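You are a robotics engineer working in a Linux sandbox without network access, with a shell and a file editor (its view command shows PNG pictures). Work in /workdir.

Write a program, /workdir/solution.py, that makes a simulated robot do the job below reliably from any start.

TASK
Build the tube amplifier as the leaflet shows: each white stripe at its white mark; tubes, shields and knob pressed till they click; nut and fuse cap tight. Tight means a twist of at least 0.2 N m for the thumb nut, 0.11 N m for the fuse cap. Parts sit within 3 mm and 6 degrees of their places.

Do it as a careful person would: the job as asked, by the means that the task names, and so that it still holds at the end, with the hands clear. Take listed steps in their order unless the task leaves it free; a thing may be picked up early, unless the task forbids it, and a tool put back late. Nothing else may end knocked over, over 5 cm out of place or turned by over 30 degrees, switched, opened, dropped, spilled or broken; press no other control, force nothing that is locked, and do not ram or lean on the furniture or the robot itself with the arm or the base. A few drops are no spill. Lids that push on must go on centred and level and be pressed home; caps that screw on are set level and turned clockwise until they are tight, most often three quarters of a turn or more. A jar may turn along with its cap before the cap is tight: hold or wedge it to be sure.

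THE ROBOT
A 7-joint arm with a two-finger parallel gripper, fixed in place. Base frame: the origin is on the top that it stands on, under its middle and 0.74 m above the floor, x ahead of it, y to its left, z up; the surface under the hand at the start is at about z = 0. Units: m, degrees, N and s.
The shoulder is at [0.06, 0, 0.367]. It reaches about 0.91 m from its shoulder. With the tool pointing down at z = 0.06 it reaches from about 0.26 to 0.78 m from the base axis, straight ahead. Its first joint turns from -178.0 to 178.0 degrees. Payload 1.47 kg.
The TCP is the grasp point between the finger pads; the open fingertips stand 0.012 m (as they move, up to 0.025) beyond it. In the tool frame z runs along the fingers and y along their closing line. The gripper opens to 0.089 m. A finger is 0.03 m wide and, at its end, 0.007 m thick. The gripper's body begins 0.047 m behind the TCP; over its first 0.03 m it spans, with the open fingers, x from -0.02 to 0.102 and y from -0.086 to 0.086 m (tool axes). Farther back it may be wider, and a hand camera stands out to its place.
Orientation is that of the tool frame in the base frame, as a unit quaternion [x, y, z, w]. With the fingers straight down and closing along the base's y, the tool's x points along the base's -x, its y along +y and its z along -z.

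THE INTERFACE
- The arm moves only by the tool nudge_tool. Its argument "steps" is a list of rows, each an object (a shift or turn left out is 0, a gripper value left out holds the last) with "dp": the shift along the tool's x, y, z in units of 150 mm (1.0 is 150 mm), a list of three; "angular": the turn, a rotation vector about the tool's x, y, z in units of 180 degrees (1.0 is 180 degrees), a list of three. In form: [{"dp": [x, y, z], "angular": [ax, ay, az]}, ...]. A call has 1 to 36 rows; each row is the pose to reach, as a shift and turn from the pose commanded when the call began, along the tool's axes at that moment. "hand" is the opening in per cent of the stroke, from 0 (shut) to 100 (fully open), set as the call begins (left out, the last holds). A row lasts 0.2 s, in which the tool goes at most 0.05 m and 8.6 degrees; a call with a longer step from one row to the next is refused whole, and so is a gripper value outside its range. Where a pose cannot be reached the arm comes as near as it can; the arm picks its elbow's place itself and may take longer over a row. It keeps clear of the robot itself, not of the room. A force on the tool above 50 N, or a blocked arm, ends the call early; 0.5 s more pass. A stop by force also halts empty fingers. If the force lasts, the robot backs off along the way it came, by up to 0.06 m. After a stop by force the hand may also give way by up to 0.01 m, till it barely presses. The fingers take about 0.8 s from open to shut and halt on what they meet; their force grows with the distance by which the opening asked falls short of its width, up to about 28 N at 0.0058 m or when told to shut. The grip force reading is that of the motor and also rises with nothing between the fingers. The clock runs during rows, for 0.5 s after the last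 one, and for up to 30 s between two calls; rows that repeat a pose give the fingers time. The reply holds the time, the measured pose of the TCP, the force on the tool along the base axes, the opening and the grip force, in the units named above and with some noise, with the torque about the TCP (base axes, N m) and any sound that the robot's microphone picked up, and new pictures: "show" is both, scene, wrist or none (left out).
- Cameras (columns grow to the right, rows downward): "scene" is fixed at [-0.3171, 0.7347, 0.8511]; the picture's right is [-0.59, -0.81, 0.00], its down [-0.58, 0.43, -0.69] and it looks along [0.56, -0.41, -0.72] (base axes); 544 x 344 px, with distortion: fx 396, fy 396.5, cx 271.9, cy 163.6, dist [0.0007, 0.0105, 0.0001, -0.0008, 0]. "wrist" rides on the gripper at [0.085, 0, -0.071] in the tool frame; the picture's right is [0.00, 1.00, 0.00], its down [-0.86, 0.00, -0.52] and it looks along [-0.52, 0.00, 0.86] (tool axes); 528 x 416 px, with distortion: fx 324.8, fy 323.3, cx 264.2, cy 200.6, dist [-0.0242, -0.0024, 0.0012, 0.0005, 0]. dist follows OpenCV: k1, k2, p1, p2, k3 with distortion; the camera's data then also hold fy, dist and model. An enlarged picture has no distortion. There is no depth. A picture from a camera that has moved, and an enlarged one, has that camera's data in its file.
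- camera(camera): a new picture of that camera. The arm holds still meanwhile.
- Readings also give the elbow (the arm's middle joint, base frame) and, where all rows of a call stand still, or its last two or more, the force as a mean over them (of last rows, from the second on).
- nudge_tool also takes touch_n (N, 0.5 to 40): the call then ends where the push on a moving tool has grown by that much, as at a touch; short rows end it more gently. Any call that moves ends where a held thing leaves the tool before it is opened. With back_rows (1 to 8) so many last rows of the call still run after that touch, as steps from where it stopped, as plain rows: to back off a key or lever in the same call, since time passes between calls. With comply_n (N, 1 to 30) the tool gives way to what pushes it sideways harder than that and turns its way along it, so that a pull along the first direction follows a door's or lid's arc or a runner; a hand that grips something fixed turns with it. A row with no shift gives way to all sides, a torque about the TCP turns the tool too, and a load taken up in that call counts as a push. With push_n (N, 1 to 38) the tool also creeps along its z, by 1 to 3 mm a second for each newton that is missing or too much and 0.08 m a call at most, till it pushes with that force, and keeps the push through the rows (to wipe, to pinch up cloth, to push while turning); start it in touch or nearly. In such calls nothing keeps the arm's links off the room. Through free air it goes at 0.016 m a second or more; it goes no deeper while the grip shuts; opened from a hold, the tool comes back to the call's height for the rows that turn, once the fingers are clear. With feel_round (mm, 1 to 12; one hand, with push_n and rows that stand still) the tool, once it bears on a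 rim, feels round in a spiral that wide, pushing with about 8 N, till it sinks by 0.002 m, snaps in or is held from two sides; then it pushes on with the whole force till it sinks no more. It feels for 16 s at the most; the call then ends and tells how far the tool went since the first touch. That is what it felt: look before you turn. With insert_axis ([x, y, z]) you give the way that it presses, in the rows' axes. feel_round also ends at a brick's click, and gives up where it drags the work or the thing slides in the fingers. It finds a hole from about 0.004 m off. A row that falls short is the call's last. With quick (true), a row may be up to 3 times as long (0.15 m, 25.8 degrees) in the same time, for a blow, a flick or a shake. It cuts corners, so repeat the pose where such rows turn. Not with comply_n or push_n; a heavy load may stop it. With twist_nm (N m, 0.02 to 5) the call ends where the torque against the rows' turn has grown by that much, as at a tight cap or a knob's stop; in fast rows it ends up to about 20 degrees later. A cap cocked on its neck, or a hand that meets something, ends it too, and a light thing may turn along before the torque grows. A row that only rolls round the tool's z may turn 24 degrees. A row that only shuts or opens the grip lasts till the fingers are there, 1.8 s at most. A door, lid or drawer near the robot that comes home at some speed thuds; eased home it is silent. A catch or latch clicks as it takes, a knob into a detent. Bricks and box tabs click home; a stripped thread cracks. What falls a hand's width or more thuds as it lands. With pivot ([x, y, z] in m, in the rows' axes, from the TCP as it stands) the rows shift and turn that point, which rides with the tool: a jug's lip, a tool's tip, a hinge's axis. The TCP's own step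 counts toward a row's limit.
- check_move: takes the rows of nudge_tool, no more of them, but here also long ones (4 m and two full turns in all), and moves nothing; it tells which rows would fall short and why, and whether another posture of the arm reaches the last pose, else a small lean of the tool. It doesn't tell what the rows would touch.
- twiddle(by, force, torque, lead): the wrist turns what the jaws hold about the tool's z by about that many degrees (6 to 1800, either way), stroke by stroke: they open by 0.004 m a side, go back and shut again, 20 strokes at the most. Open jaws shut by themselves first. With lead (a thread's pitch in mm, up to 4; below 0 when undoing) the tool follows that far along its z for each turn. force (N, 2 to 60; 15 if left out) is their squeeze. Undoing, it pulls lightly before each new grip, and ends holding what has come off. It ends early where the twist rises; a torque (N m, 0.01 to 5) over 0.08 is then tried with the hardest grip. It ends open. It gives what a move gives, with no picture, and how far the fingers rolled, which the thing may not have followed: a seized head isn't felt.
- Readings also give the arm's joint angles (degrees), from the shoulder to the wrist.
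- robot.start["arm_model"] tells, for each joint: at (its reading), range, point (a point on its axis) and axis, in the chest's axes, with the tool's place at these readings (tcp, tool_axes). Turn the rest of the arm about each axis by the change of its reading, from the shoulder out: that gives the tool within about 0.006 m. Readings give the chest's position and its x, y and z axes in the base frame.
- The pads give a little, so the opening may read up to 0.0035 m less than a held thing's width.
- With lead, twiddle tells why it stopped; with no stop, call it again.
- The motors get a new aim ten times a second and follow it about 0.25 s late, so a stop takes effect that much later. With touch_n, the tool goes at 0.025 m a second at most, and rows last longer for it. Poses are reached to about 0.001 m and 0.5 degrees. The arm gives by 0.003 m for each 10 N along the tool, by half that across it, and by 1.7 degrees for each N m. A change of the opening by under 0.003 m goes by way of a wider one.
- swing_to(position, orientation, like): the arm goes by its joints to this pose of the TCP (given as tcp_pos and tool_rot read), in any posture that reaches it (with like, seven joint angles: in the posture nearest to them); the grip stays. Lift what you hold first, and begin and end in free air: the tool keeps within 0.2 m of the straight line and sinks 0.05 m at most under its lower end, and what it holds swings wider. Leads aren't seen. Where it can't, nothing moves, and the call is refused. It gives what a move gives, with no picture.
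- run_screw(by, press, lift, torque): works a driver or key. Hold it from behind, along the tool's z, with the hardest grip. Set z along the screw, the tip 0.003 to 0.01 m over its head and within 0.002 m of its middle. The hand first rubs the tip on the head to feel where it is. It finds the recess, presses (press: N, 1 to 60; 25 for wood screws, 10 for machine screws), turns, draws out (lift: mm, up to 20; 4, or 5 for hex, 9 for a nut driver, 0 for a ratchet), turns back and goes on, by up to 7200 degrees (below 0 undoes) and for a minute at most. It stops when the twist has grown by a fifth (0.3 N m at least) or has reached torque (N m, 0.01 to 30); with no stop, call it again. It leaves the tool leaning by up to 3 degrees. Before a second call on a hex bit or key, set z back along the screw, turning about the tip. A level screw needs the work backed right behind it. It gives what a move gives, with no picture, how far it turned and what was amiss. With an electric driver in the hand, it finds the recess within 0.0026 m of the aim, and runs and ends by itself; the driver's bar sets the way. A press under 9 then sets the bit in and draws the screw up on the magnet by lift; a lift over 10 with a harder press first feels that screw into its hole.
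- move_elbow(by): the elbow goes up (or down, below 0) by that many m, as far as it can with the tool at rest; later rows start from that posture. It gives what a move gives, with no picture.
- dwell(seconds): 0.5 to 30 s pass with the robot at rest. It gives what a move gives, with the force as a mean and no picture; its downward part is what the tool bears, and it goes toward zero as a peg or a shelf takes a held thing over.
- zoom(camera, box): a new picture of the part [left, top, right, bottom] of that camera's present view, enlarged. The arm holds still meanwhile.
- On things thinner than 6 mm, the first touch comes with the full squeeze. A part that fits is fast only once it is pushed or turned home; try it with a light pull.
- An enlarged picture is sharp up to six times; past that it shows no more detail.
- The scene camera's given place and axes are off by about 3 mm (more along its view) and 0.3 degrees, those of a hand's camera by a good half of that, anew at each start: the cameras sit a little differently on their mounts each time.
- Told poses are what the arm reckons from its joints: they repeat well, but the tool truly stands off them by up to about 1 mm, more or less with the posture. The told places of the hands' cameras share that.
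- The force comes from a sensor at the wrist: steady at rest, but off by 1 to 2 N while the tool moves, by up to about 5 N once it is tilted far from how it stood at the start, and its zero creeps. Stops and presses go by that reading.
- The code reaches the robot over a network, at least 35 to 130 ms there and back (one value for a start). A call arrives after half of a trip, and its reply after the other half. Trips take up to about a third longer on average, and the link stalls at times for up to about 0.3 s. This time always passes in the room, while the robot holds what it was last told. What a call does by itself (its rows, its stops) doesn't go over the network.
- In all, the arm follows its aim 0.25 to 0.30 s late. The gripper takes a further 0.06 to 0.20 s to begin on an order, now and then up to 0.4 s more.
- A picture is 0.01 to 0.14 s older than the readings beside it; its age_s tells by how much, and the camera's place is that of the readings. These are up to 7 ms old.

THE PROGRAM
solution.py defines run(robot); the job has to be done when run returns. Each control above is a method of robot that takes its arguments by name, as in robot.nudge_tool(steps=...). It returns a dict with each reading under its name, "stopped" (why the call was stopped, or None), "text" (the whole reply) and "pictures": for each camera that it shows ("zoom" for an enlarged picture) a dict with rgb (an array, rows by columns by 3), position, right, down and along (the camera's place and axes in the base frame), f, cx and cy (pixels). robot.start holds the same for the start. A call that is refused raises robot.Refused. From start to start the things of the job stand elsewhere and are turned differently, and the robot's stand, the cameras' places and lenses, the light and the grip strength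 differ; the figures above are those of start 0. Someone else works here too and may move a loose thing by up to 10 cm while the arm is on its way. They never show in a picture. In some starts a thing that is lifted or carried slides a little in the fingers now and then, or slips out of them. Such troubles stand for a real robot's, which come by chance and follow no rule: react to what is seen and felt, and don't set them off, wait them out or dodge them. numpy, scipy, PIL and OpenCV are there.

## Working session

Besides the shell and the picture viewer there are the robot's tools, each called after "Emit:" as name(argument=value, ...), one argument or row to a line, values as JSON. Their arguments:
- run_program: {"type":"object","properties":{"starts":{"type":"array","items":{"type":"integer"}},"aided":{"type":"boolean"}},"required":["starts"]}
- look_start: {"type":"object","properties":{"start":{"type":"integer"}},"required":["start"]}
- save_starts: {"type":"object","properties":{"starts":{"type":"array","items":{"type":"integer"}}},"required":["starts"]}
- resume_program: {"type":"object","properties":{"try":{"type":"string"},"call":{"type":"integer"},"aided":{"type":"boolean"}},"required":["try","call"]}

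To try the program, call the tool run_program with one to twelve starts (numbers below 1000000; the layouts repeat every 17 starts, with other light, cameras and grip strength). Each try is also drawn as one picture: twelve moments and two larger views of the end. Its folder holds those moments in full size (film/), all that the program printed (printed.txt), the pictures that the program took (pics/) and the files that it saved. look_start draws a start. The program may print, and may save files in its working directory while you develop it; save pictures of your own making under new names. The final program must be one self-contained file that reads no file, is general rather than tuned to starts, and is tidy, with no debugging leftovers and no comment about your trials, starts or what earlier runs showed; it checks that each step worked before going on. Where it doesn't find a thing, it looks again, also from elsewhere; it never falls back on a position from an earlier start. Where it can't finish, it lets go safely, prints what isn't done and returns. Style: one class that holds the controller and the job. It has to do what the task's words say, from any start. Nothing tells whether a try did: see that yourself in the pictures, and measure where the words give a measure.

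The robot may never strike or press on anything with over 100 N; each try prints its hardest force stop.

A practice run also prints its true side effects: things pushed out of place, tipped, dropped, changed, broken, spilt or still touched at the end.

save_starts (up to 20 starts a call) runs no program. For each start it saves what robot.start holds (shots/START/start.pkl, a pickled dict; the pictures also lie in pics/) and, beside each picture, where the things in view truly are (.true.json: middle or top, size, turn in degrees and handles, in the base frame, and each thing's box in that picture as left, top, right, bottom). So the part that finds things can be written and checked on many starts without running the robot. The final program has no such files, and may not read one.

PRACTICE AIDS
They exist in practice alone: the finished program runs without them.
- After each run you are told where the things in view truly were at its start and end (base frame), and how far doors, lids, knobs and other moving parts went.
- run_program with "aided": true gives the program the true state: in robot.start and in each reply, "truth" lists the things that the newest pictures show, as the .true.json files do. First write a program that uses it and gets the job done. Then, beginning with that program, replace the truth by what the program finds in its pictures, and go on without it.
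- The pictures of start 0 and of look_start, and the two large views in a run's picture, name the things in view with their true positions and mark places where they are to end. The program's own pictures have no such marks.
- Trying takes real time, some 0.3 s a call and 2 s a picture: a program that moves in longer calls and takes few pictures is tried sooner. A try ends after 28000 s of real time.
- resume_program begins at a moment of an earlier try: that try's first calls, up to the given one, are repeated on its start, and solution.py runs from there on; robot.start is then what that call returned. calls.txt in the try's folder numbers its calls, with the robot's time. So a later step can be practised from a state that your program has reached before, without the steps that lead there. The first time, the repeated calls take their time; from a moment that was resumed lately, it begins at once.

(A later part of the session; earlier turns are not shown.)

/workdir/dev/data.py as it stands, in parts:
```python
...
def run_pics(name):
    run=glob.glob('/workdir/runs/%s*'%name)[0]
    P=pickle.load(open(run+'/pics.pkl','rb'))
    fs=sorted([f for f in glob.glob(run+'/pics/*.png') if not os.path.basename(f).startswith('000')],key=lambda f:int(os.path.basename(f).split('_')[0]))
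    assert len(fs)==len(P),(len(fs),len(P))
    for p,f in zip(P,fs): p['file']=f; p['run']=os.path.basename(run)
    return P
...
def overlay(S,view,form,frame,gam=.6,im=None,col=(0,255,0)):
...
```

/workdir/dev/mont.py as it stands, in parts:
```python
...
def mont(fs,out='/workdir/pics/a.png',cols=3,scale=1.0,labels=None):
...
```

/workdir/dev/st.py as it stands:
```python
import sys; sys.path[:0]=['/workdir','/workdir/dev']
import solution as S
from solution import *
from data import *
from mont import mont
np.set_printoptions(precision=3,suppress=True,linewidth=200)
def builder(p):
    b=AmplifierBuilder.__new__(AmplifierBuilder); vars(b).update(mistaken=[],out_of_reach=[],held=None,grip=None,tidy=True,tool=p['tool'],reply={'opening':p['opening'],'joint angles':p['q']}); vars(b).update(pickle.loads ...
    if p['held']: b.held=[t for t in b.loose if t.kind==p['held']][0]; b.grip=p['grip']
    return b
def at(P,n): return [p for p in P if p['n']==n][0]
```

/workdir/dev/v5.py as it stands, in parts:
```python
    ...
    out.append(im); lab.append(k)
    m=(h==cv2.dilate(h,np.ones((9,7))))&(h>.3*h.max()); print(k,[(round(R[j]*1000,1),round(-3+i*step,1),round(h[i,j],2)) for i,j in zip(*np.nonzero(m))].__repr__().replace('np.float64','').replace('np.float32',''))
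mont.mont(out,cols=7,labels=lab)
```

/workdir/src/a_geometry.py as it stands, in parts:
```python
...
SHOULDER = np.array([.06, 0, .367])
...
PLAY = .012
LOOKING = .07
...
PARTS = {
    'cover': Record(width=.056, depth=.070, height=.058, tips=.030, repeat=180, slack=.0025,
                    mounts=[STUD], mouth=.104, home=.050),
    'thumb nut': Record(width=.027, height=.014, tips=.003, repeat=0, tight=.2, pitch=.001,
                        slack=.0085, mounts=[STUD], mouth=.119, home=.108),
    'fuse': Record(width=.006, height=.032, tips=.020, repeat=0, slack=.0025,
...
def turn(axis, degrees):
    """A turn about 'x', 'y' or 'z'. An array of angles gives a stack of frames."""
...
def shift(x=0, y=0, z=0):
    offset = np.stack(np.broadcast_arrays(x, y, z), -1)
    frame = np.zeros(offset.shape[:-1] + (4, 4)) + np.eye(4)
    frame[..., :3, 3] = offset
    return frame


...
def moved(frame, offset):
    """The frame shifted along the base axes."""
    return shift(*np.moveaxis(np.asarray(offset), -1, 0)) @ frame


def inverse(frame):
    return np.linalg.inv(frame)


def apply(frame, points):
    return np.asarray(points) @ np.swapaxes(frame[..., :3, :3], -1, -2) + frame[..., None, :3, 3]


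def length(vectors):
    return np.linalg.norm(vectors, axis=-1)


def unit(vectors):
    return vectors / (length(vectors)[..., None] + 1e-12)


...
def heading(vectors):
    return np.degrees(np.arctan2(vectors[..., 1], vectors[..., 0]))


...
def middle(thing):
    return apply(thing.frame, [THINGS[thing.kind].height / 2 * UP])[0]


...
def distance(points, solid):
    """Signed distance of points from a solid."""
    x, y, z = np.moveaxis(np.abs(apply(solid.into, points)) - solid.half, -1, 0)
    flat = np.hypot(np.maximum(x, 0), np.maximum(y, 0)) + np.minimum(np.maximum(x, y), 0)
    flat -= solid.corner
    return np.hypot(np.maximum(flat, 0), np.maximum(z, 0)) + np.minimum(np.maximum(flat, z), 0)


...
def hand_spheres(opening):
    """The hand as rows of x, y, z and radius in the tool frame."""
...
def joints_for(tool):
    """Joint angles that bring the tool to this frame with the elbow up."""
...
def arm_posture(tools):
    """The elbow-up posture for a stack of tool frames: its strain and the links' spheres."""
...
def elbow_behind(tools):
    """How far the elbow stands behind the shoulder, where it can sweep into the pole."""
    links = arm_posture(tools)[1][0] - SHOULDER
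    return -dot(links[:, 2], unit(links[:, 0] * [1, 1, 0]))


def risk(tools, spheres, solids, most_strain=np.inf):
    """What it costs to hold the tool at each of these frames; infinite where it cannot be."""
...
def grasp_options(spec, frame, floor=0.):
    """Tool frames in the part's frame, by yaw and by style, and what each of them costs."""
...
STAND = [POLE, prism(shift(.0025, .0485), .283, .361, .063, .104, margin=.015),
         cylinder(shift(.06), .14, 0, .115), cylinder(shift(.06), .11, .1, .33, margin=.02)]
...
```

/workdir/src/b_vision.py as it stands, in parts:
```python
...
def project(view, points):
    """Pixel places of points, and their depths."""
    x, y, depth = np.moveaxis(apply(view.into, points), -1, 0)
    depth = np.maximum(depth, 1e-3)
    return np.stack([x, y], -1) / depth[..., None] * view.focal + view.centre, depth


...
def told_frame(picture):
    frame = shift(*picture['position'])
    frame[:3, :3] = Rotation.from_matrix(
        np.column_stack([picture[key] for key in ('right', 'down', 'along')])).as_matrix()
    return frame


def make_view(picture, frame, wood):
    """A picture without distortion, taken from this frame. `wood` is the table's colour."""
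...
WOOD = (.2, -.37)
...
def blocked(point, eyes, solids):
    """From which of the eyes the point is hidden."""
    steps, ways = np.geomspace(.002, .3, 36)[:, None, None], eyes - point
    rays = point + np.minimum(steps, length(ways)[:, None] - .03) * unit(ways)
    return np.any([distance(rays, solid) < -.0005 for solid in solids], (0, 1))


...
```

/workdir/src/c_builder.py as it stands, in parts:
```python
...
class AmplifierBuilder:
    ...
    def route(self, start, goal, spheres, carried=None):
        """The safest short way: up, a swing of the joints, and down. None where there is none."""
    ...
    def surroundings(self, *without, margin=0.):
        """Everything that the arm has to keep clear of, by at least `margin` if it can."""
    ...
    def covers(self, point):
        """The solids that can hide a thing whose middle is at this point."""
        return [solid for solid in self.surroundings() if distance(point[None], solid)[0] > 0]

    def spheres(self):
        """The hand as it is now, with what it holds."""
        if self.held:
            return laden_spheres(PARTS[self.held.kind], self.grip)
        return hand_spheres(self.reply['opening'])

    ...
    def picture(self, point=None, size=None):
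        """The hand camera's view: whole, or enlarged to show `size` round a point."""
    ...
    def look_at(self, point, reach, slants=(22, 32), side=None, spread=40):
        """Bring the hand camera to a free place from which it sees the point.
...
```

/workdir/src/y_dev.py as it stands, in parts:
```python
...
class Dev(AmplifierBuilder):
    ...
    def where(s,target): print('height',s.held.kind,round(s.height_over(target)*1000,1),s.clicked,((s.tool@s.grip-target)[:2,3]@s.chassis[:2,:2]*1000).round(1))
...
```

```bash
cd /workdir; awk '/===== fuse cap/{f=1} f' runs/037_start186/log.txt | grep -vE 'screw|free_turn|tighten' | cut -c1-210 | awk '/judge_seat fuse cap|seat_error fuse cap/{f=1} f' | grep -vE 'sweep' | head -90
```

```text
seat_error fuse cap True 0 az 14
306 measure/look_at/travel 1 {'hand': 78.65} t476 p 162.6 235.2 178.9 F -0.1 0.2 -0.2 Mz 0.0 o69.6 q 64 -17 3 160 1 49 110 
307 look_at/travel/swing 0  t480 p 193.8 -87.7 178.8 F 0.1 0.5 0.0 Mz 0.02 o69.6 q -33 -27 -2 168 0 63 -34 
308 measure/look_at/travel 2  t481 p 193.6 -86.9 131.9 F 0.0 0.6 0.1 Mz 0.03 o69.6 q -32 -15 -2 170 0 50 -34 
309 locate/inspect/measure zoom
310 measure/look_at/travel 1 {'hand': 78.65} t482 p 193.5 -86.9 132.1 F 0.0 0.0 0.3 Mz 0.0 o69.6 q -32 -16 -2 170 0 50 -34 
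311 look_at/travel/swing 0  t487 p 185.4 -82.0 131.6 F -0.1 0.4 0.0 Mz 0.01 o69.6 q -35 -18 1 172 1 50 160 
312 measure/look_at/travel 2  t488 p 185.0 -82.0 85.6 F -0.5 0.6 0.1 Mz 0.0 o69.6 q -35 -3 1 172 1 36 160 
313 locate/inspect/measure zoom
measure knob [0.6537 0.5919] like 0.91 moved [ 0.2 -0.4  0. ] axis [0. 0. 1.]
measure stripe 105.7 1.20
===== knob [ 0.1995 -0.1007  0.    ] upright
plan   None
314 choose/has_posture/ask check ['every row is in reach']
315 choose/has_posture/ask check ['every row is in reach']
plan stand knob 2.4/16
316 set_aside/take/travel 8 {'hand': 48.31} t492 p 188.7 -47.8 117.8 F -0.1 0.6 0.1 Mz 0.02 o42.4 q -30 -17 4 175 8 46 163 ["out of reach, approached as far as the arm can: row 2 (row 2: the arm would meet the 
317 take/travel/swing 0  t495 p 230.5 109.5 318.8 F -0.2 0.3 0.3 Mz -0.01 o42.4 q 19 -50 -1 157 12 82 50 
318 set_aside/take/travel 8  t497 p 221.4 -117.2 118.1 F -0.2 0.5 0.2 Mz 0.01 o42.4 q -4 -13 -36 169 -14 40 8 
319 set_aside/take/check_place zoom
check_place knob [0.5446 0.3227] like 0.72 moved [0.2 0.1 0. ] axis [0. 0. 1.]
320 require_reach/can_follow/ask check ['every row is in reach']
321 set_aside/take/grasp 3  t498 p 209.0 -107.1 59.7 F -0.1 0.7 0.0 Mz 0.01 o42.4 q 2 6 -33 171 12 20 -10 
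322 set_aside/take/grasp 6 {'touch_n': 5} t500 p 202.5 -102.4 31.8 F -0.4 0.7 0.3 Mz 0.01 o42.4 q -8 16 -16 169 33 13 -23 
323 take/grasp/fingers 1 {'hand': 0.0} t502 p 202.9 -102.3 31.9 F 0.0 0.3 0.0 Mz 0.0 o0.0 q -8 16 -16 169 33 13 -23 
324 take/grasp/fingers 1 {'hand': 48.31} t503 p 202.9 -102.3 31.9 F 0.0 0.3 0.1 Mz 0.0 o42.4 q -8 16 -16 169 33 13 -23 
325 set_aside/take/grasp 5  t505 p 221.3 -118.3 118.5 F 0.1 0.7 0.5 Mz 0.01 o42.4 q 3 -14 -44 168 -17 40 11 
knob: the fingers did not close on it
326 recover/rise 5  t506 p 221.2 -118.2 205.0 F 0.6 0.1 0.0 Mz 0.01 o42.4 q -4 -36 -34 164 -20 66 16 
327 chassis_views/look_at/travel 1 {'hand': 78.65} t508 p 221.4 -118.2 204.6 F 0.0 0.3 0.2 Mz 0.0 o69.6 q -4 -35 -34 164 -20 65 16 
328 look_at/travel/swing 0  t511 p 217.8 343.6 204.9 F 0.2 0.3 0.3 Mz -0.01 o69.6 q 62 -6 3 146 0 40 110 
329 chassis_views/look_at/travel 1  t512 p 218.0 343.6 180.2 F -0.2 0.4 0.1 Mz -0.01 o69.6 q 62 -2 4 147 0 35 110 
330 recover/chassis_views zoom
331 recover/chassis_views camera
332 chassis_views/look_at/travel 1 {'hand': 78.65} t513 p 218.1 343.2 180.1 F -0.2 0.1 0.1 Mz -0.01 o69.6 q 62 -2 4 147 0 35 110 
333 look_at/travel/swing 0  t516 p 219.3 346.7 180.3 F -0.3 0.1 0.3 Mz -0.01 o69.6 q 62 -2 4 146 0 35 5 
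334 recover/chassis_views zoom
335 recover/chassis_views camera
336 chassis_views/look_at/travel 1 {'hand': 78.65} t517 p 219.0 346.6 180.3 F -0.1 0.1 0.1 Mz -0.01 o69.6 q 62 -2 4 146 0 35 5 
337 look_at/travel/swing 0  t520 p 215.6 346.4 179.8 F -0.2 0.3 0.1 Mz -0.01 o69.6 q 62 -2 4 147 0 35 -114 
338 recover/chassis_views zoom
339 recover/chassis_views camera
check_chassis 0.85 [ 0.3 -0.3] 0.18
341 look_at/travel/swing 0  t525 p 255.1 -113.9 192.9 F 0.3 0.2 0.3 Mz -0.01 o69.6 q -29 -27 -1 164 -1 54 1 
344 look_at/travel/swing 0  t529 p 347.4 -81.9 192.7 F -0.5 0.3 0.2 Mz 0.0 o69.6 q -15 -20 -2 162 -1 38 -45 
348 look_at/travel/swing 0  t533 p 369.1 -110.5 202.6 F -0.1 0.5 0.4 Mz -0.01 o69.6 q -19 -15 0 156 0 40 -110 
352 look_at/travel/swing 0  t538 p 230.1 -62.8 198.8 F 0.2 0.5 0.1 Mz 0.02 o69.6 q -25 -26 0 163 4 66 -12 
stock 5 0.75 knob 1.04 [ 141. -164.    9.] missing []
358 look_at/travel/swing 0  t546 p 218.4 -80.6 193.9 F 0.3 0.6 0.4 Mz 0.03 o69.6 q -32 -26 -2 164 6 65 -53 
363 look_at/travel/swing 0  t550 p 295.6 -145.7 226.3 F 0.0 0.3 0.2 Mz -0.01 o69.6 q -31 -31 -1 163 -1 48 -76 
367 look_at/travel/swing 0  t555 p 230.2 -63.0 173.0 F 0.2 0.5 0.0 Mz 0.03 o69.6 q -24 -20 0 164 4 60 -12 
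stock 5 0.75 knob 1.06 [ 141. -164.    9.] missing []
373 look_at/travel/swing 0  t563 p 218.2 -79.9 193.7 F 0.3 0.6 0.1 Mz 0.04 o69.6 q -32 -27 -2 165 6 65 -53 
378 look_at/travel/swing 0  t567 p 295.6 -146.2 226.0 F 0.0 0.6 0.1 Mz -0.01 o69.6 q -31 -31 -1 163 -1 48 -76 
382 look_at/travel/swing 0  t572 p 230.0 -63.3 174.0 F 0.3 0.6 0.1 Mz 0.04 o69.6 q -23 -21 -1 164 4 60 -12 
stock 5 0.75 missing ['knob']
390 look_at/travel/swing 0  t580 p 302.5 74.9 228.6 F 0.5 0.3 -0.5 Mz 0.0 o69.6 q 15 -26 0 157 3 60 -32 
395 look_at/travel/swing 0  t603 p 365.3 -3.9 245.3 F 0.1 0.6 0.1 Mz -0.01 o69.6 q 0 -26 0 156 0 50 -136 
399 look_at/travel/swing 0  t608 p 268.5 -73.6 214.2 F 0.3 0.7 0.0 Mz 0.03 o69.6 q -24 -19 0 155 5 68 -11 
stock 8 0.7 missing ['knob']
409 look_at/travel/swing 0  t622 p 365.0 79.0 238.4 F 0.4 0.6 0.4 Mz -0.02 o69.6 q 14 -23 0 155 0 48 15 
412 look_at/travel/swing 0  t626 p 365.1 438.5 277.8 F 0.5 0.4 0.1 Mz -0.01 o69.6 q 56 15 -1 107 0 59 55 
415 look_at/travel/swing 0  t630 p 502.5 575.3 279.8 F 0.1 0.3 0.1 Mz -0.01 o69.6 q 51 47 2 59 -1 62 38 
418 look_at/travel/swing 0  t633 p 82.1 671.4 279.9 F 0.0 0.5 0.1 Mz 0.0 o69.6 q 87 45 1 59 -1 76 74 
422 look_at/travel/swing 0  t638 p 208.7 327.2 238.4 F 0.5 0.2 -0.1 Mz -0.01 o69.6 q 66 -14 0 147 0 46 21 
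425 look_at/travel/swing 0  t642 p 523.3 -37.8 316.5 F 0.4 0.1 0.1 Mz -0.01 o69.6 q 2 0 -6 119 0 61 -50 
429 look_at/travel/swing 0  t647 p 248.4 247.6 315.6 F 0.5 0.4 0.2 Mz -0.01 o69.6 q 51 -31 2 147 1 64 7 
433 look_at/travel/swing 0  t652 p 128.8 360.5 278.8 F 0.5 0.3 -0.1 Mz -0.01 o69.6 q 77 -16 2 142 0 54 -26 
436 look_at/travel/swing 0  t656 p 159.7 648.6 278.4 F 0.7 0.4 0.1 Mz -0.01 o69.6 q 83 41 -2 67 1 72 -115 
440 look_at/travel/swing 0  t663 p 7.7 630.9 239.7 F 0.6 0.4 0.3 Mz -0.01 o69.6 q 96 36 -1 80 1 63 139 
443 look_at/travel/swing 0  t681 p 392.1 320.9 294.0 F 0.0 0.5 -0.2 Mz -0.03 o69.6 q 45 -4 -1 128 0 49 59 
444 look_at/travel/swing 0  t684 p 469.7 -47.8 288.3 F 0.1 0.5 0.3 Mz -0.02 o69.6 q -6 -16 -1 144 0 40 -22 
448 look_at/travel/swing 0  t688 p 268.4 222.5 287.5 F 0.1 0.2 0.1 Mz -0.01 o69.6 q 46 -31 1 152 1 59 17 
452 look_at/travel/swing 0  t693 p 491.2 586.3 280.7 F 0.4 0.4 0.3 Mz -0.01 o69.6 q 52 48 3 59 -3 62 -35 
455 look_at/travel/swing 0  t696 p 200.7 564.0 281.8 F 0.2 0.0 0.3 Mz -0.01 o69.6 q 74 23 2 94 -1 62 -13 
stock 14 0.58 knob 0.81 [ 145. -161.   15.] missing []
459 look_at/travel/swing 0  t715 p 419.0 147.9 240.7 F 0.6 0.4 0.3 Mz -0.01 o69.6 q 23 0 -3 130 4 62 -34 
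460 look_at/travel/swing 0  t717 p 218.6 -80.7 194.2 F 0.2 0.6 0.2 Mz 0.02 o69.6 q -32 -26 -2 164 6 65 -53 
465 look_at/travel/swing 0  t723 p 295.4 -146.3 184.9 F 0.4 0.3 0.6 Mz -0.02 o69.6 q -30 -23 -2 166 -1 38 -76 
469 look_at/travel/swing 0  t727 p 230.0 -63.5 172.5 F 0.3 0.4 -0.1 Mz 0.02 o69.6 q -24 -21 -1 164 4 60 -12 
stock 5 0.75 knob 0.82 [ 147. -162.   15.] missing []
475 look_at/travel/swing 0  t736 p 216.9 -80.8 193.8 F -0.4 0.2 0.1 Mz -0.03 o69.6 q -32 -27 -2 165 6 65 -53 
480 look_at/travel/swing 0  t741 p 295.5 -145.7 224.5 F 0.1 0.4 0.4 Mz -0.02 o69.6 q -31 -30 -1 163 -1 48 -76 
484 look_at/travel/swing 0  t746 p 229.8 -63.3 174.1 F 0.5 0.5 -0.3 Mz 0.03 o69.6 q -24 -21 -1 165 4 60 -12 
stock 5 0.75 missing ['knob']
492 look_at/travel/swing 0  t755 p 302.1 75.2 228.3 F 0.4 0.3 -0.1 Mz 0.0 o69.6 q 15 -26 0 157 3 60 -32 
497 look_at/travel/swing 0  t770 p 365.3 -4.4 244.5 F -0.1 0.5 0.1 Mz -0.02 o69.6 q -1 -26 0 156 0 50 -136 
501 look_at/travel/swing 0  t781 p 268.3 -73.9 213.5 F 0.1 0.4 0.0 Mz 0.01 o69.6 q -25 -19 1 155 5 68 -12 
stock 8 0.7 knob 0.74 [ 146. -162.   15.] missing []
511 look_at/travel/swing 0  t798 p 217.9 -80.8 193.6 F 0.4 0.3 0.2 Mz 0.02 o69.6 q -32 -26 -2 164 6 65 -53 
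```

```bash
cd /workdir; sed -n '/^352 /,/^359 /p' runs/037_start186/log.txt | cut -c1-200; cat > dev/t1.py <<'E'
from st import *
import time
P=run_pics('037_start186')
p=[p for p in P if p['n']<357][-1]; b=builder(p); print(p['n'])
print('risk',risk(b.tool[None],hand_spheres(.07),b.surroundings(margin=.035),12), arm_posture(b.tool[None])[0], risk(b.tool[None],hand_spheres(.07),[],12))
def travel(goal,opening=None):
    t=time.time(); way=b.route(b.tool,goal,np.vstack([b.spheres(),hand_spheres(opening)])); print(goal[:3,3],joints_for(goal).round(),way and way.cost,time.time()-t)
    if way is None: raise RuntimeError
b.travel=travel
k=Record(kind='knob',frame=shift(.141,-.164,0)); b.loose.append(k)
print(b.look_at(middle(k),.19,(22,32),None))
print(b.look_at(middle(k),.19,(22,32),100))
E
python3 dev/t1.py
```

```text
352 look_at/travel/swing 0  t538 p 230.1 -62.8 198.8 F 0.2 0.5 0.1 Mz 0.02 o69.6 q -25 -26 0 163 4 66 -12 
353 sweep/look_at/travel 1  t539 p 229.9 -63.4 159.3 F 0.2 0.4 0.1 Mz 0.03 o69.6 q -25 -18 0 165 4 57 -13 
354 recover/search/sweep camera
355 sweep/look_at/travel 1 {'hand': 78.65} t540 p 229.8 -63.2 159.3 F -0.1 0.4 0.2 Mz 0.01 o69.6 q -25 -18 0 165 4 56 -12 
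356 recover/search/sweep camera
stock 5 0.75 knob 1.04 [ 141. -164.    9.] missing []
357 sweep/look_at/travel 1 {'hand': 78.65} t544 p 230.3 -63.6 193.5 F 0.5 0.3 0.1 Mz 0.02 o69.6 q -25 -25 0 163 4 65 -12 
358 look_at/travel/swing 0  t546 p 218.4 -80.6 193.9 F 0.3 0.6 0.4 Mz 0.03 o69.6 q -32 -26 -2 164 6 65 -53 
359 inspect/search/sweep camera
356
risk [0.158] [0.158] [0.158]
False
False
```

```bash
cd /workdir; cat > dev/t1.py <<'E'
from st import *
P=run_pics('037_start186')
p=[p for p in P if p['n']<357][-1]; b=builder(p); self=b
k=Record(kind='knob',frame=shift(.141,-.164,0)); b.loose.append(k); point=middle(k)
print(apply(inverse(b.table),[point]))
for reach in (.19,.23,.28):
    slants=(10,22,32,42,52)
    yaw, slant, lean = map(np.ravel, np.meshgrid(np.arange(0, 360, 15.), slants,(-36, -24, -12, 0, 12, 25, 40)))
    outward = turn('z', heading(point - SHOULDER))
    tools = outward @ turn('y', -lean) @ inverse(outward) @ turn('z', yaw) @ turn('x', 180)
    eyes = point + reach * (turn('z', yaw) @ turn('y', slant))[:, :3, 2]
    tools = moved(tools, eyes - (tools @ self.camera)[:, :3, 3])
    right, down, along = unit(apply(inverse(tools @ self.camera), [point])[:, 0]).T
    off_axis = np.degrees(np.arccos(along))
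    by_fingers = down > np.where(np.abs(right) < .18, .29, .04)
    ok=(off_axis<26)&~by_fingers
    r0=risk(tools, hand_spheres(LOOKING), []); r1=risk(tools, hand_spheres(LOOKING), STAND); r2=risk(tools, hand_spheres(LOOKING), self.surroundings(margin=.03))
    bl=blocked(point,eyes,self.covers(point)); eb=elbow_behind(tools)<.09
    print(reach,ok.sum(),[(ok&np.isfinite(r)).sum() for r in (r0,r1,r2)],(ok&np.isfinite(r2)&eb).sum(),(ok&np.isfinite(r2)&eb&~bl).sum(),(ok&np.isfinite(r2)&~bl).sum())
    g=ok&np.isfinite(r2)&~bl; print([(yaw[i],slant[i],lean[i],r2[i].round(1),elbow_behind(tools[i:i+1])[0].round(3)) for i in np.where(g)[0]][:12])
E
python3 dev/t1.py | sed 's/np.float64//g; s/np.int64//g'; sed -n '/^6[89][0-9] /p;/^70[0-3] /p' runs/037_start186/log.txt | cut -c1-330;  grep -nE '^(plan|=====|measure|knob)' runs/037_start186/log.txt | tail -32 | cut -c1-150
```

```text
[[ 0.429 -0.081  0.009]]
0.19 384 [(103), (96), (1)] 1 1 1
[((195.0), (10), (-12), (9.1), (0.049))]
0.23 384 [(105), (105), (1)] 1 1 1
[((15.0), (42), (-12), (7.4), (0.022))]
0.28 384 [(96), (96), (2)] 2 2 2
[((15.0), (42), (-12), (3.5), (0.058)), ((30.0), (42), (-12), (2.3), (0.083))]
680 sweep/look_at/travel 2  t1091 p 307.5 -69.6 181.3 F 0.1 0.6 0.0 Mz 0.02 o69.6 q -21 -19 0 161 9 48 -27 
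681 locate/search/sweep camera
682 sweep/look_at/travel 2 {'hand': 78.65} t1092 p 308.7 -69.3 238.5 F 0.7 0.3 0.5 Mz -0.02 o69.6 q -21 -28 0 157 8 61 -25 
683 look_at/travel/swing 0  t1095 p 193.1 280.1 238.0 F 0.4 0.6 0.2 Mz -0.02 o69.6 q 64 -24 1 156 0 48 -11 
684 locate/search/sweep camera
685 sweep/look_at/travel 5 {'hand': 78.65} t1100 p 121.7 268.6 252.3 F 0.5 0.4 0.0 Mz -0.03 o69.6 q 73 -24 1 151 4 64 -33 
686 locate/search/sweep camera
687 measure/look_at/travel 1 {'hand': 78.65} t1115 p 121.7 268.8 252.4 F 0.2 0.5 0.2 Mz -0.01 o69.6 q 73 -24 1 151 4 64 -33 
688 look_at/travel/swing 0  t1118 p 174.4 -135.4 88.4 F 0.5 0.4 0.4 Mz 0.0 o69.6 q -51 -9 0 177 6 24 -71 
689 locate/inspect/measure zoom
690 measure/look_at/travel 1 {'hand': 78.65} t1119 p 174.1 -135.2 89.7 F 0.5 0.7 0.5 Mz 0.01 o69.6 q -50 -10 -1 177 6 24 -72 
691 locate/inspect/measure zoom
692 measure/look_at/travel 1 {'hand': 78.65} t1120 p 174.4 -135.6 88.4 F 0.3 0.7 0.6 Mz 0.01 o69.6 q -51 -9 0 177 5 24 -71 
693 locate/inspect/measure zoom
694 choose/has_posture/ask check ["would fall short: row 1 (row 1: the arm would meet the robot's body; short by 0.063 m and 161.0 degrees; another posture of the arm reaches the last pose)"]
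695 choose/has_posture/ask check ['would fall short: row 1 (row 1: joint 4 at its end (1 is at the shoulder); short by 0.63 m and 154.0 degrees; another posture of the arm reaches the last pose)']
696 set_aside/take/travel 7 {'hand': 48.31} t1127 p 173.8 -134.4 88.2 F 0.5 0.5 0.4 Mz 0.0 o69.6 q 13 -33 -88 172 -60 41 -29 ['the forearm leant on something, up to 35 N', 'stopped in row 1: the arm was blocked; the commanded pose is']
697 take/travel/swing 0  t1128 p 175.0 -143.6 97.2 F 0.2 1.3 0.4 Mz 0.01 o69.6 q 14 -30 -81 171 -56 43 -39 ['the forearm leant on something, up to 29 N', 'stopped: the arm was blocked; the commanded pose is now the ']
698 recover/rise 3  t1129 p 173.9 -143.3 154.4 F 0.3 1.1 0.5 Mz 0.02 o69.6 q -1 -48 -61 171 -48 63 -42 ['the forearm leant on something, up to 4 N']
699 chassis_views/look_at/travel 1 {'hand': 78.65} t1131 p 173.9 -143.4 154.7 F 0.4 0.5 0.2 Mz 0.01 o69.6 q -1 -48 -61 171 -47 63 -42 
700 look_at/travel/swing 0  t1133 p 337.6 36.3 174.7 F 0.4 0.6 0.3 Mz -0.02 o69.6 q 8 -16 0 161 -2 41 18 
701 look_at/travel/swing 0  t1136 p 217.1 343.4 179.9 F 0.2 0.6 -0.1 Mz -0.02 o69.6 q 58 -2 7 147 1 36 110 
702 recover/chassis_views zoom
703 recover/chassis_views camera
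270:===== fuse cap [ 0.3259 -0.1656  0.    ] upright
273:plan   5.9/8
359:measure knob [0.6537 0.5919] like 0.91 moved [ 0.2 -0.4  0. ] axis [0. 0. 1.]
360:measure stripe 105.7 1.20
361:===== knob [ 0.1995 -0.1007  0.    ] upright
362:plan   None
365:plan stand knob 2.4/16
377:knob: the fingers did not close on it
761:measure knob [0.6595 0.7918] like 0.96 moved [  0.6   2.6 -15.5] axis [0. 0. 1.]
762:measure stripe 91.5 1.20
763:===== knob [ 0.1409 -0.1641  0.    ] upright
764:plan   None
765:plan stand knob None
766:plan   None
767:plan stand knob None
768:plan   None
769:plan stand knob None
770:plan   None
773:plan stand knob 20.0/45
776:knob: the arm met something
912:measure knob [0.6564 0.7206] like 0.94 moved [  2.4  -7.6 -15.5] axis [0. 0. 1.]
913:measure stripe 91.9 1.20
914:===== knob [ 0.1409 -0.1644  0.    ] upright
915:plan   None
916:plan stand knob None
917:plan   None
918:plan stand knob None
919:plan   None
920:plan stand knob None
921:plan   None
924:plan stand knob 20.0/45
927:knob: the arm met something
```

View /workdir/runs/037_start186/film.png

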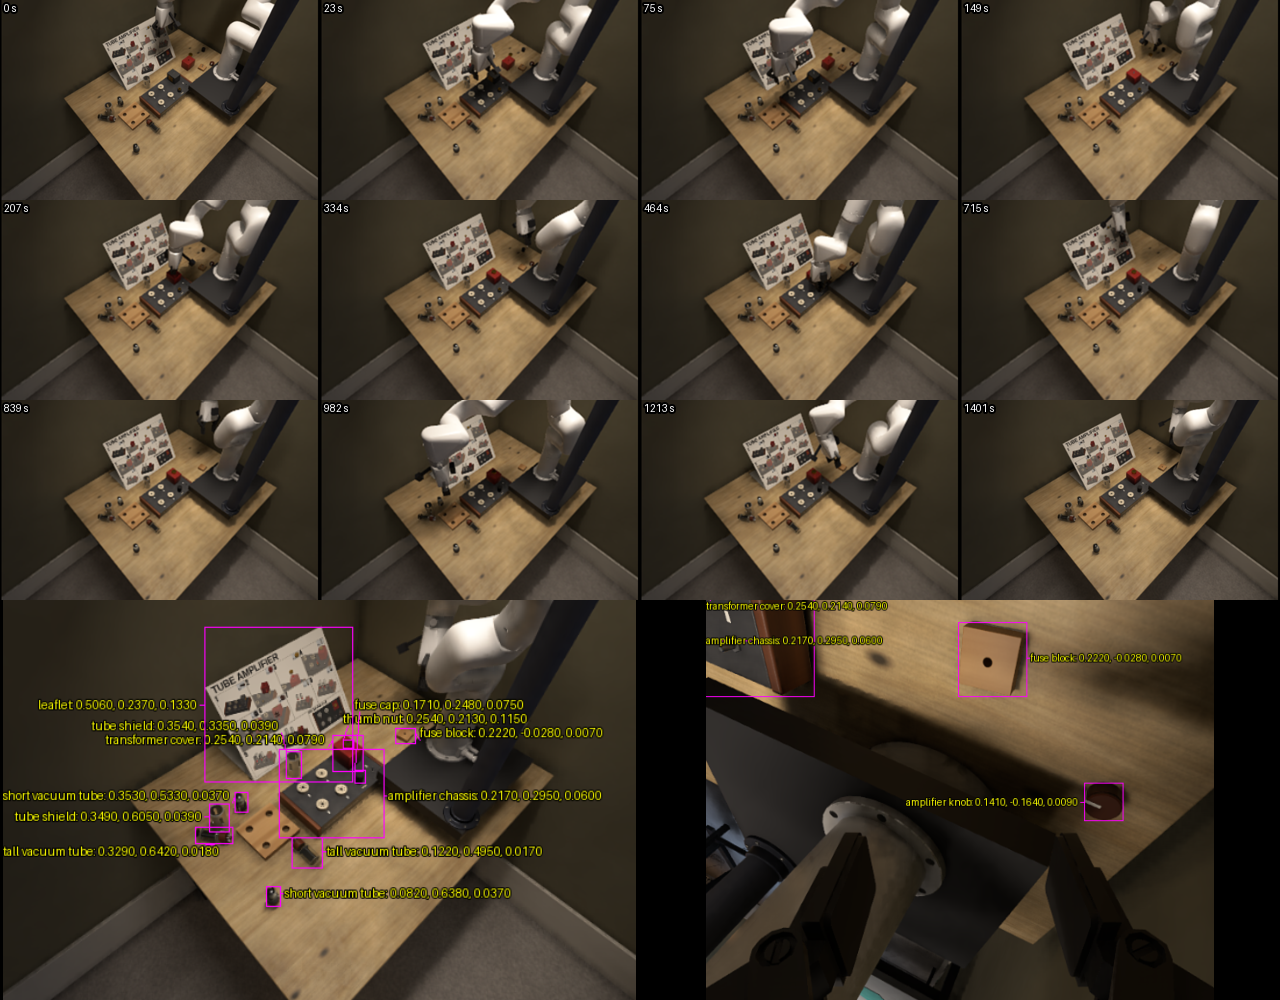

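```bash
cd /workdir; cat > dev/t1.py <<'E'
from st import *
ims=[]
for run in ('037_start186','037_start184','037_start185','037_start178'):
    P=run_pics(run); p=P[0]; st=pickle.loads(P[-1]['state']); T=st['table']
    v=make_view(picture(p),told_frame(p['pic']),WOOD); im=overlay(S,v,None,None,.5); im=cv2.resize(im,None,fx=1.25,fy=1.25)
    def ln(a,b,c):
        pts=apply(T,np.linspace(a,b,40)); u,d=project(v,pts); u=(u+.5)*1.25-.5
        for q,dd in zip(u,d):
            if dd>.1 and abs(q).max()<3000: cv2.circle(im,tuple(np.int32(q.round())),1,c,-1)
    for g,c in ((0,(0,0,255)),(.05,(0,255,0)),(.1,(255,128,0))):
        ln((.49+g,-1.6,-.74),(.49+g,-.4,-.74),c); ln((-1.8,.41+g,-.74),(-.4,.41+g,-.74),c)
        ln((.49+g,.41+g,0),(.49+g,.41+g,.6),c)
    ims.append(im)
mont(ims,cols=2)
E
python3 dev/t1.py
```

```text
(no output)
```

View /workdir/pics/a.png

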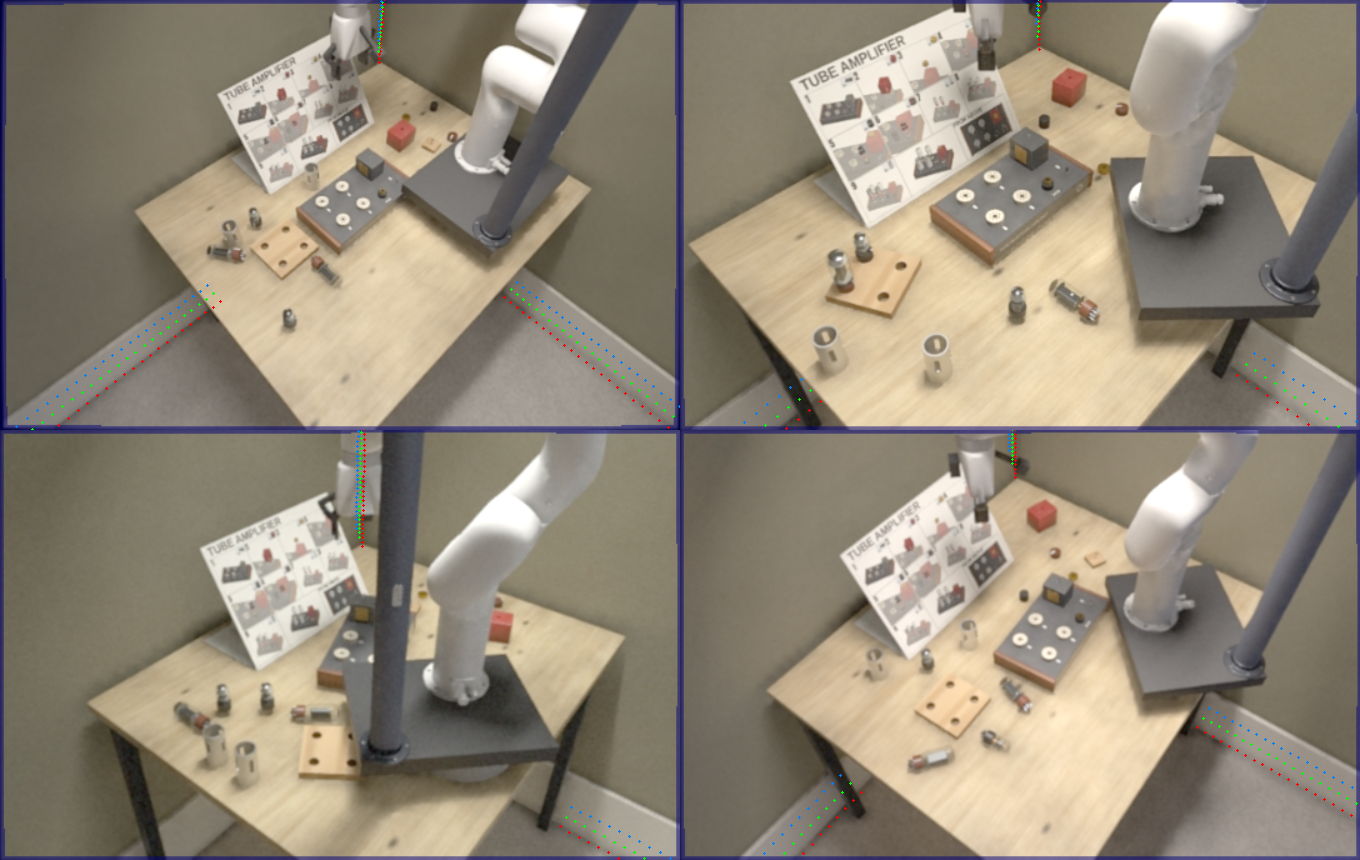

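```bash
cd /workdir; cat > dev/t1.py <<'E'
from st import *
P=run_pics('037_start186')
p=[p for p in P if p['n']<357][-1]; b=builder(p); self=b
k=Record(kind='knob',frame=shift(.141,-.164,0),floor=0); b.loose.append(k); spec=PARTS['knob']
sol=b.surroundings(k); n=len(STAND)+len(b.loose+b.fitted)-1
names=['pole','plate','foot','column']+[t.kind for t in b.loose+b.fitted if t is not k]+['table','sidewall','backwall']+['c']*20
y,g,c=grasp_options(spec,k.frame,0)
for st in (0,1,2,3,4,5,6):
  for yi in range(0,36,3):
    T=k.frame@g[yi,st]; row=[]
    for back in (0,.03,.09):
        t=(T@shift(z=-back))[None]; h=hand_spheres(spec.width+PLAY); pts=apply(t[0],h[:,:3])
        strain,(links,lr),(tr,trr)=arm_posture(t)
        big=(h[:,3]>0)|(h[:,2]>.025)
        gs={nm:(distance(pts,s)-h[:,3]).min() for nm,s in zip(names,sol) if nm!='table'}
        gs.update({'L'+nm:(distance(links[0],s)-lr).min() for nm,s in zip(names,sol)})
        gs['trunk']=(length(pts[big,None]-tr[0][None])-h[big,3,None]-trr).min()-.005
        row.append((joints_for(t[0])[3].round(),{a:round(1000*v) for a,v in gs.items() if v<.003}))
    if sum(len(r[1]) for r in row)<=3: print(st,y[yi],row)
E
python3 dev/t1.py | sed 's/np.float64//g; s/np.int64//g'
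```

```text
2 300 [((175.0), {'sidewall': -43}), ((177.0), {'sidewall': -46}), ((177.0), {'sidewall': -54})]
3 210 [((167.0), {'plate': -29}), ((173.0), {'plate': -11}), ((182.0), {'plate': 2})]
4 30 [((167.0), {'plate': -29}), ((173.0), {'plate': -11}), ((182.0), {'plate': 2})]
5 210 [((167.0), {'plate': -20}), ((171.0), {'plate': -13}), ((175.0), {'plate': 0})]
6 30 [((167.0), {'plate': -20}), ((171.0), {'plate': -13}), ((175.0), {'plate': 0})]
```

```bash
cd /workdir; wc -l src/*.py; cat dev/mk.sh; ls
```

```text
   418 src/a_geometry.py
   630 src/b_vision.py
  1084 src/c_builder.py
     2 src/y_aided.py
    24 src/y_collect.py
    36 src/y_dev.py
    48 src/y_drops.py
    44 src/y_exp.py
    18 src/y_lose.py
    40 src/y_stress.py
     7 src/y_twist.py
    43 src/z_log.py
  2394 total
#!/bin/bash
cd /workdir/src; f="a_geometry.py b_vision.py c_builder.py"; for x in "$@"; do f="$f $x"; done; cat $f > /workdir/solution.py; python3 -m py_compile /workdir/solution.py && wc -l /workdir/solution.py
__pycache__
dev
pics
runs
shots
solution.py
src
start0
```

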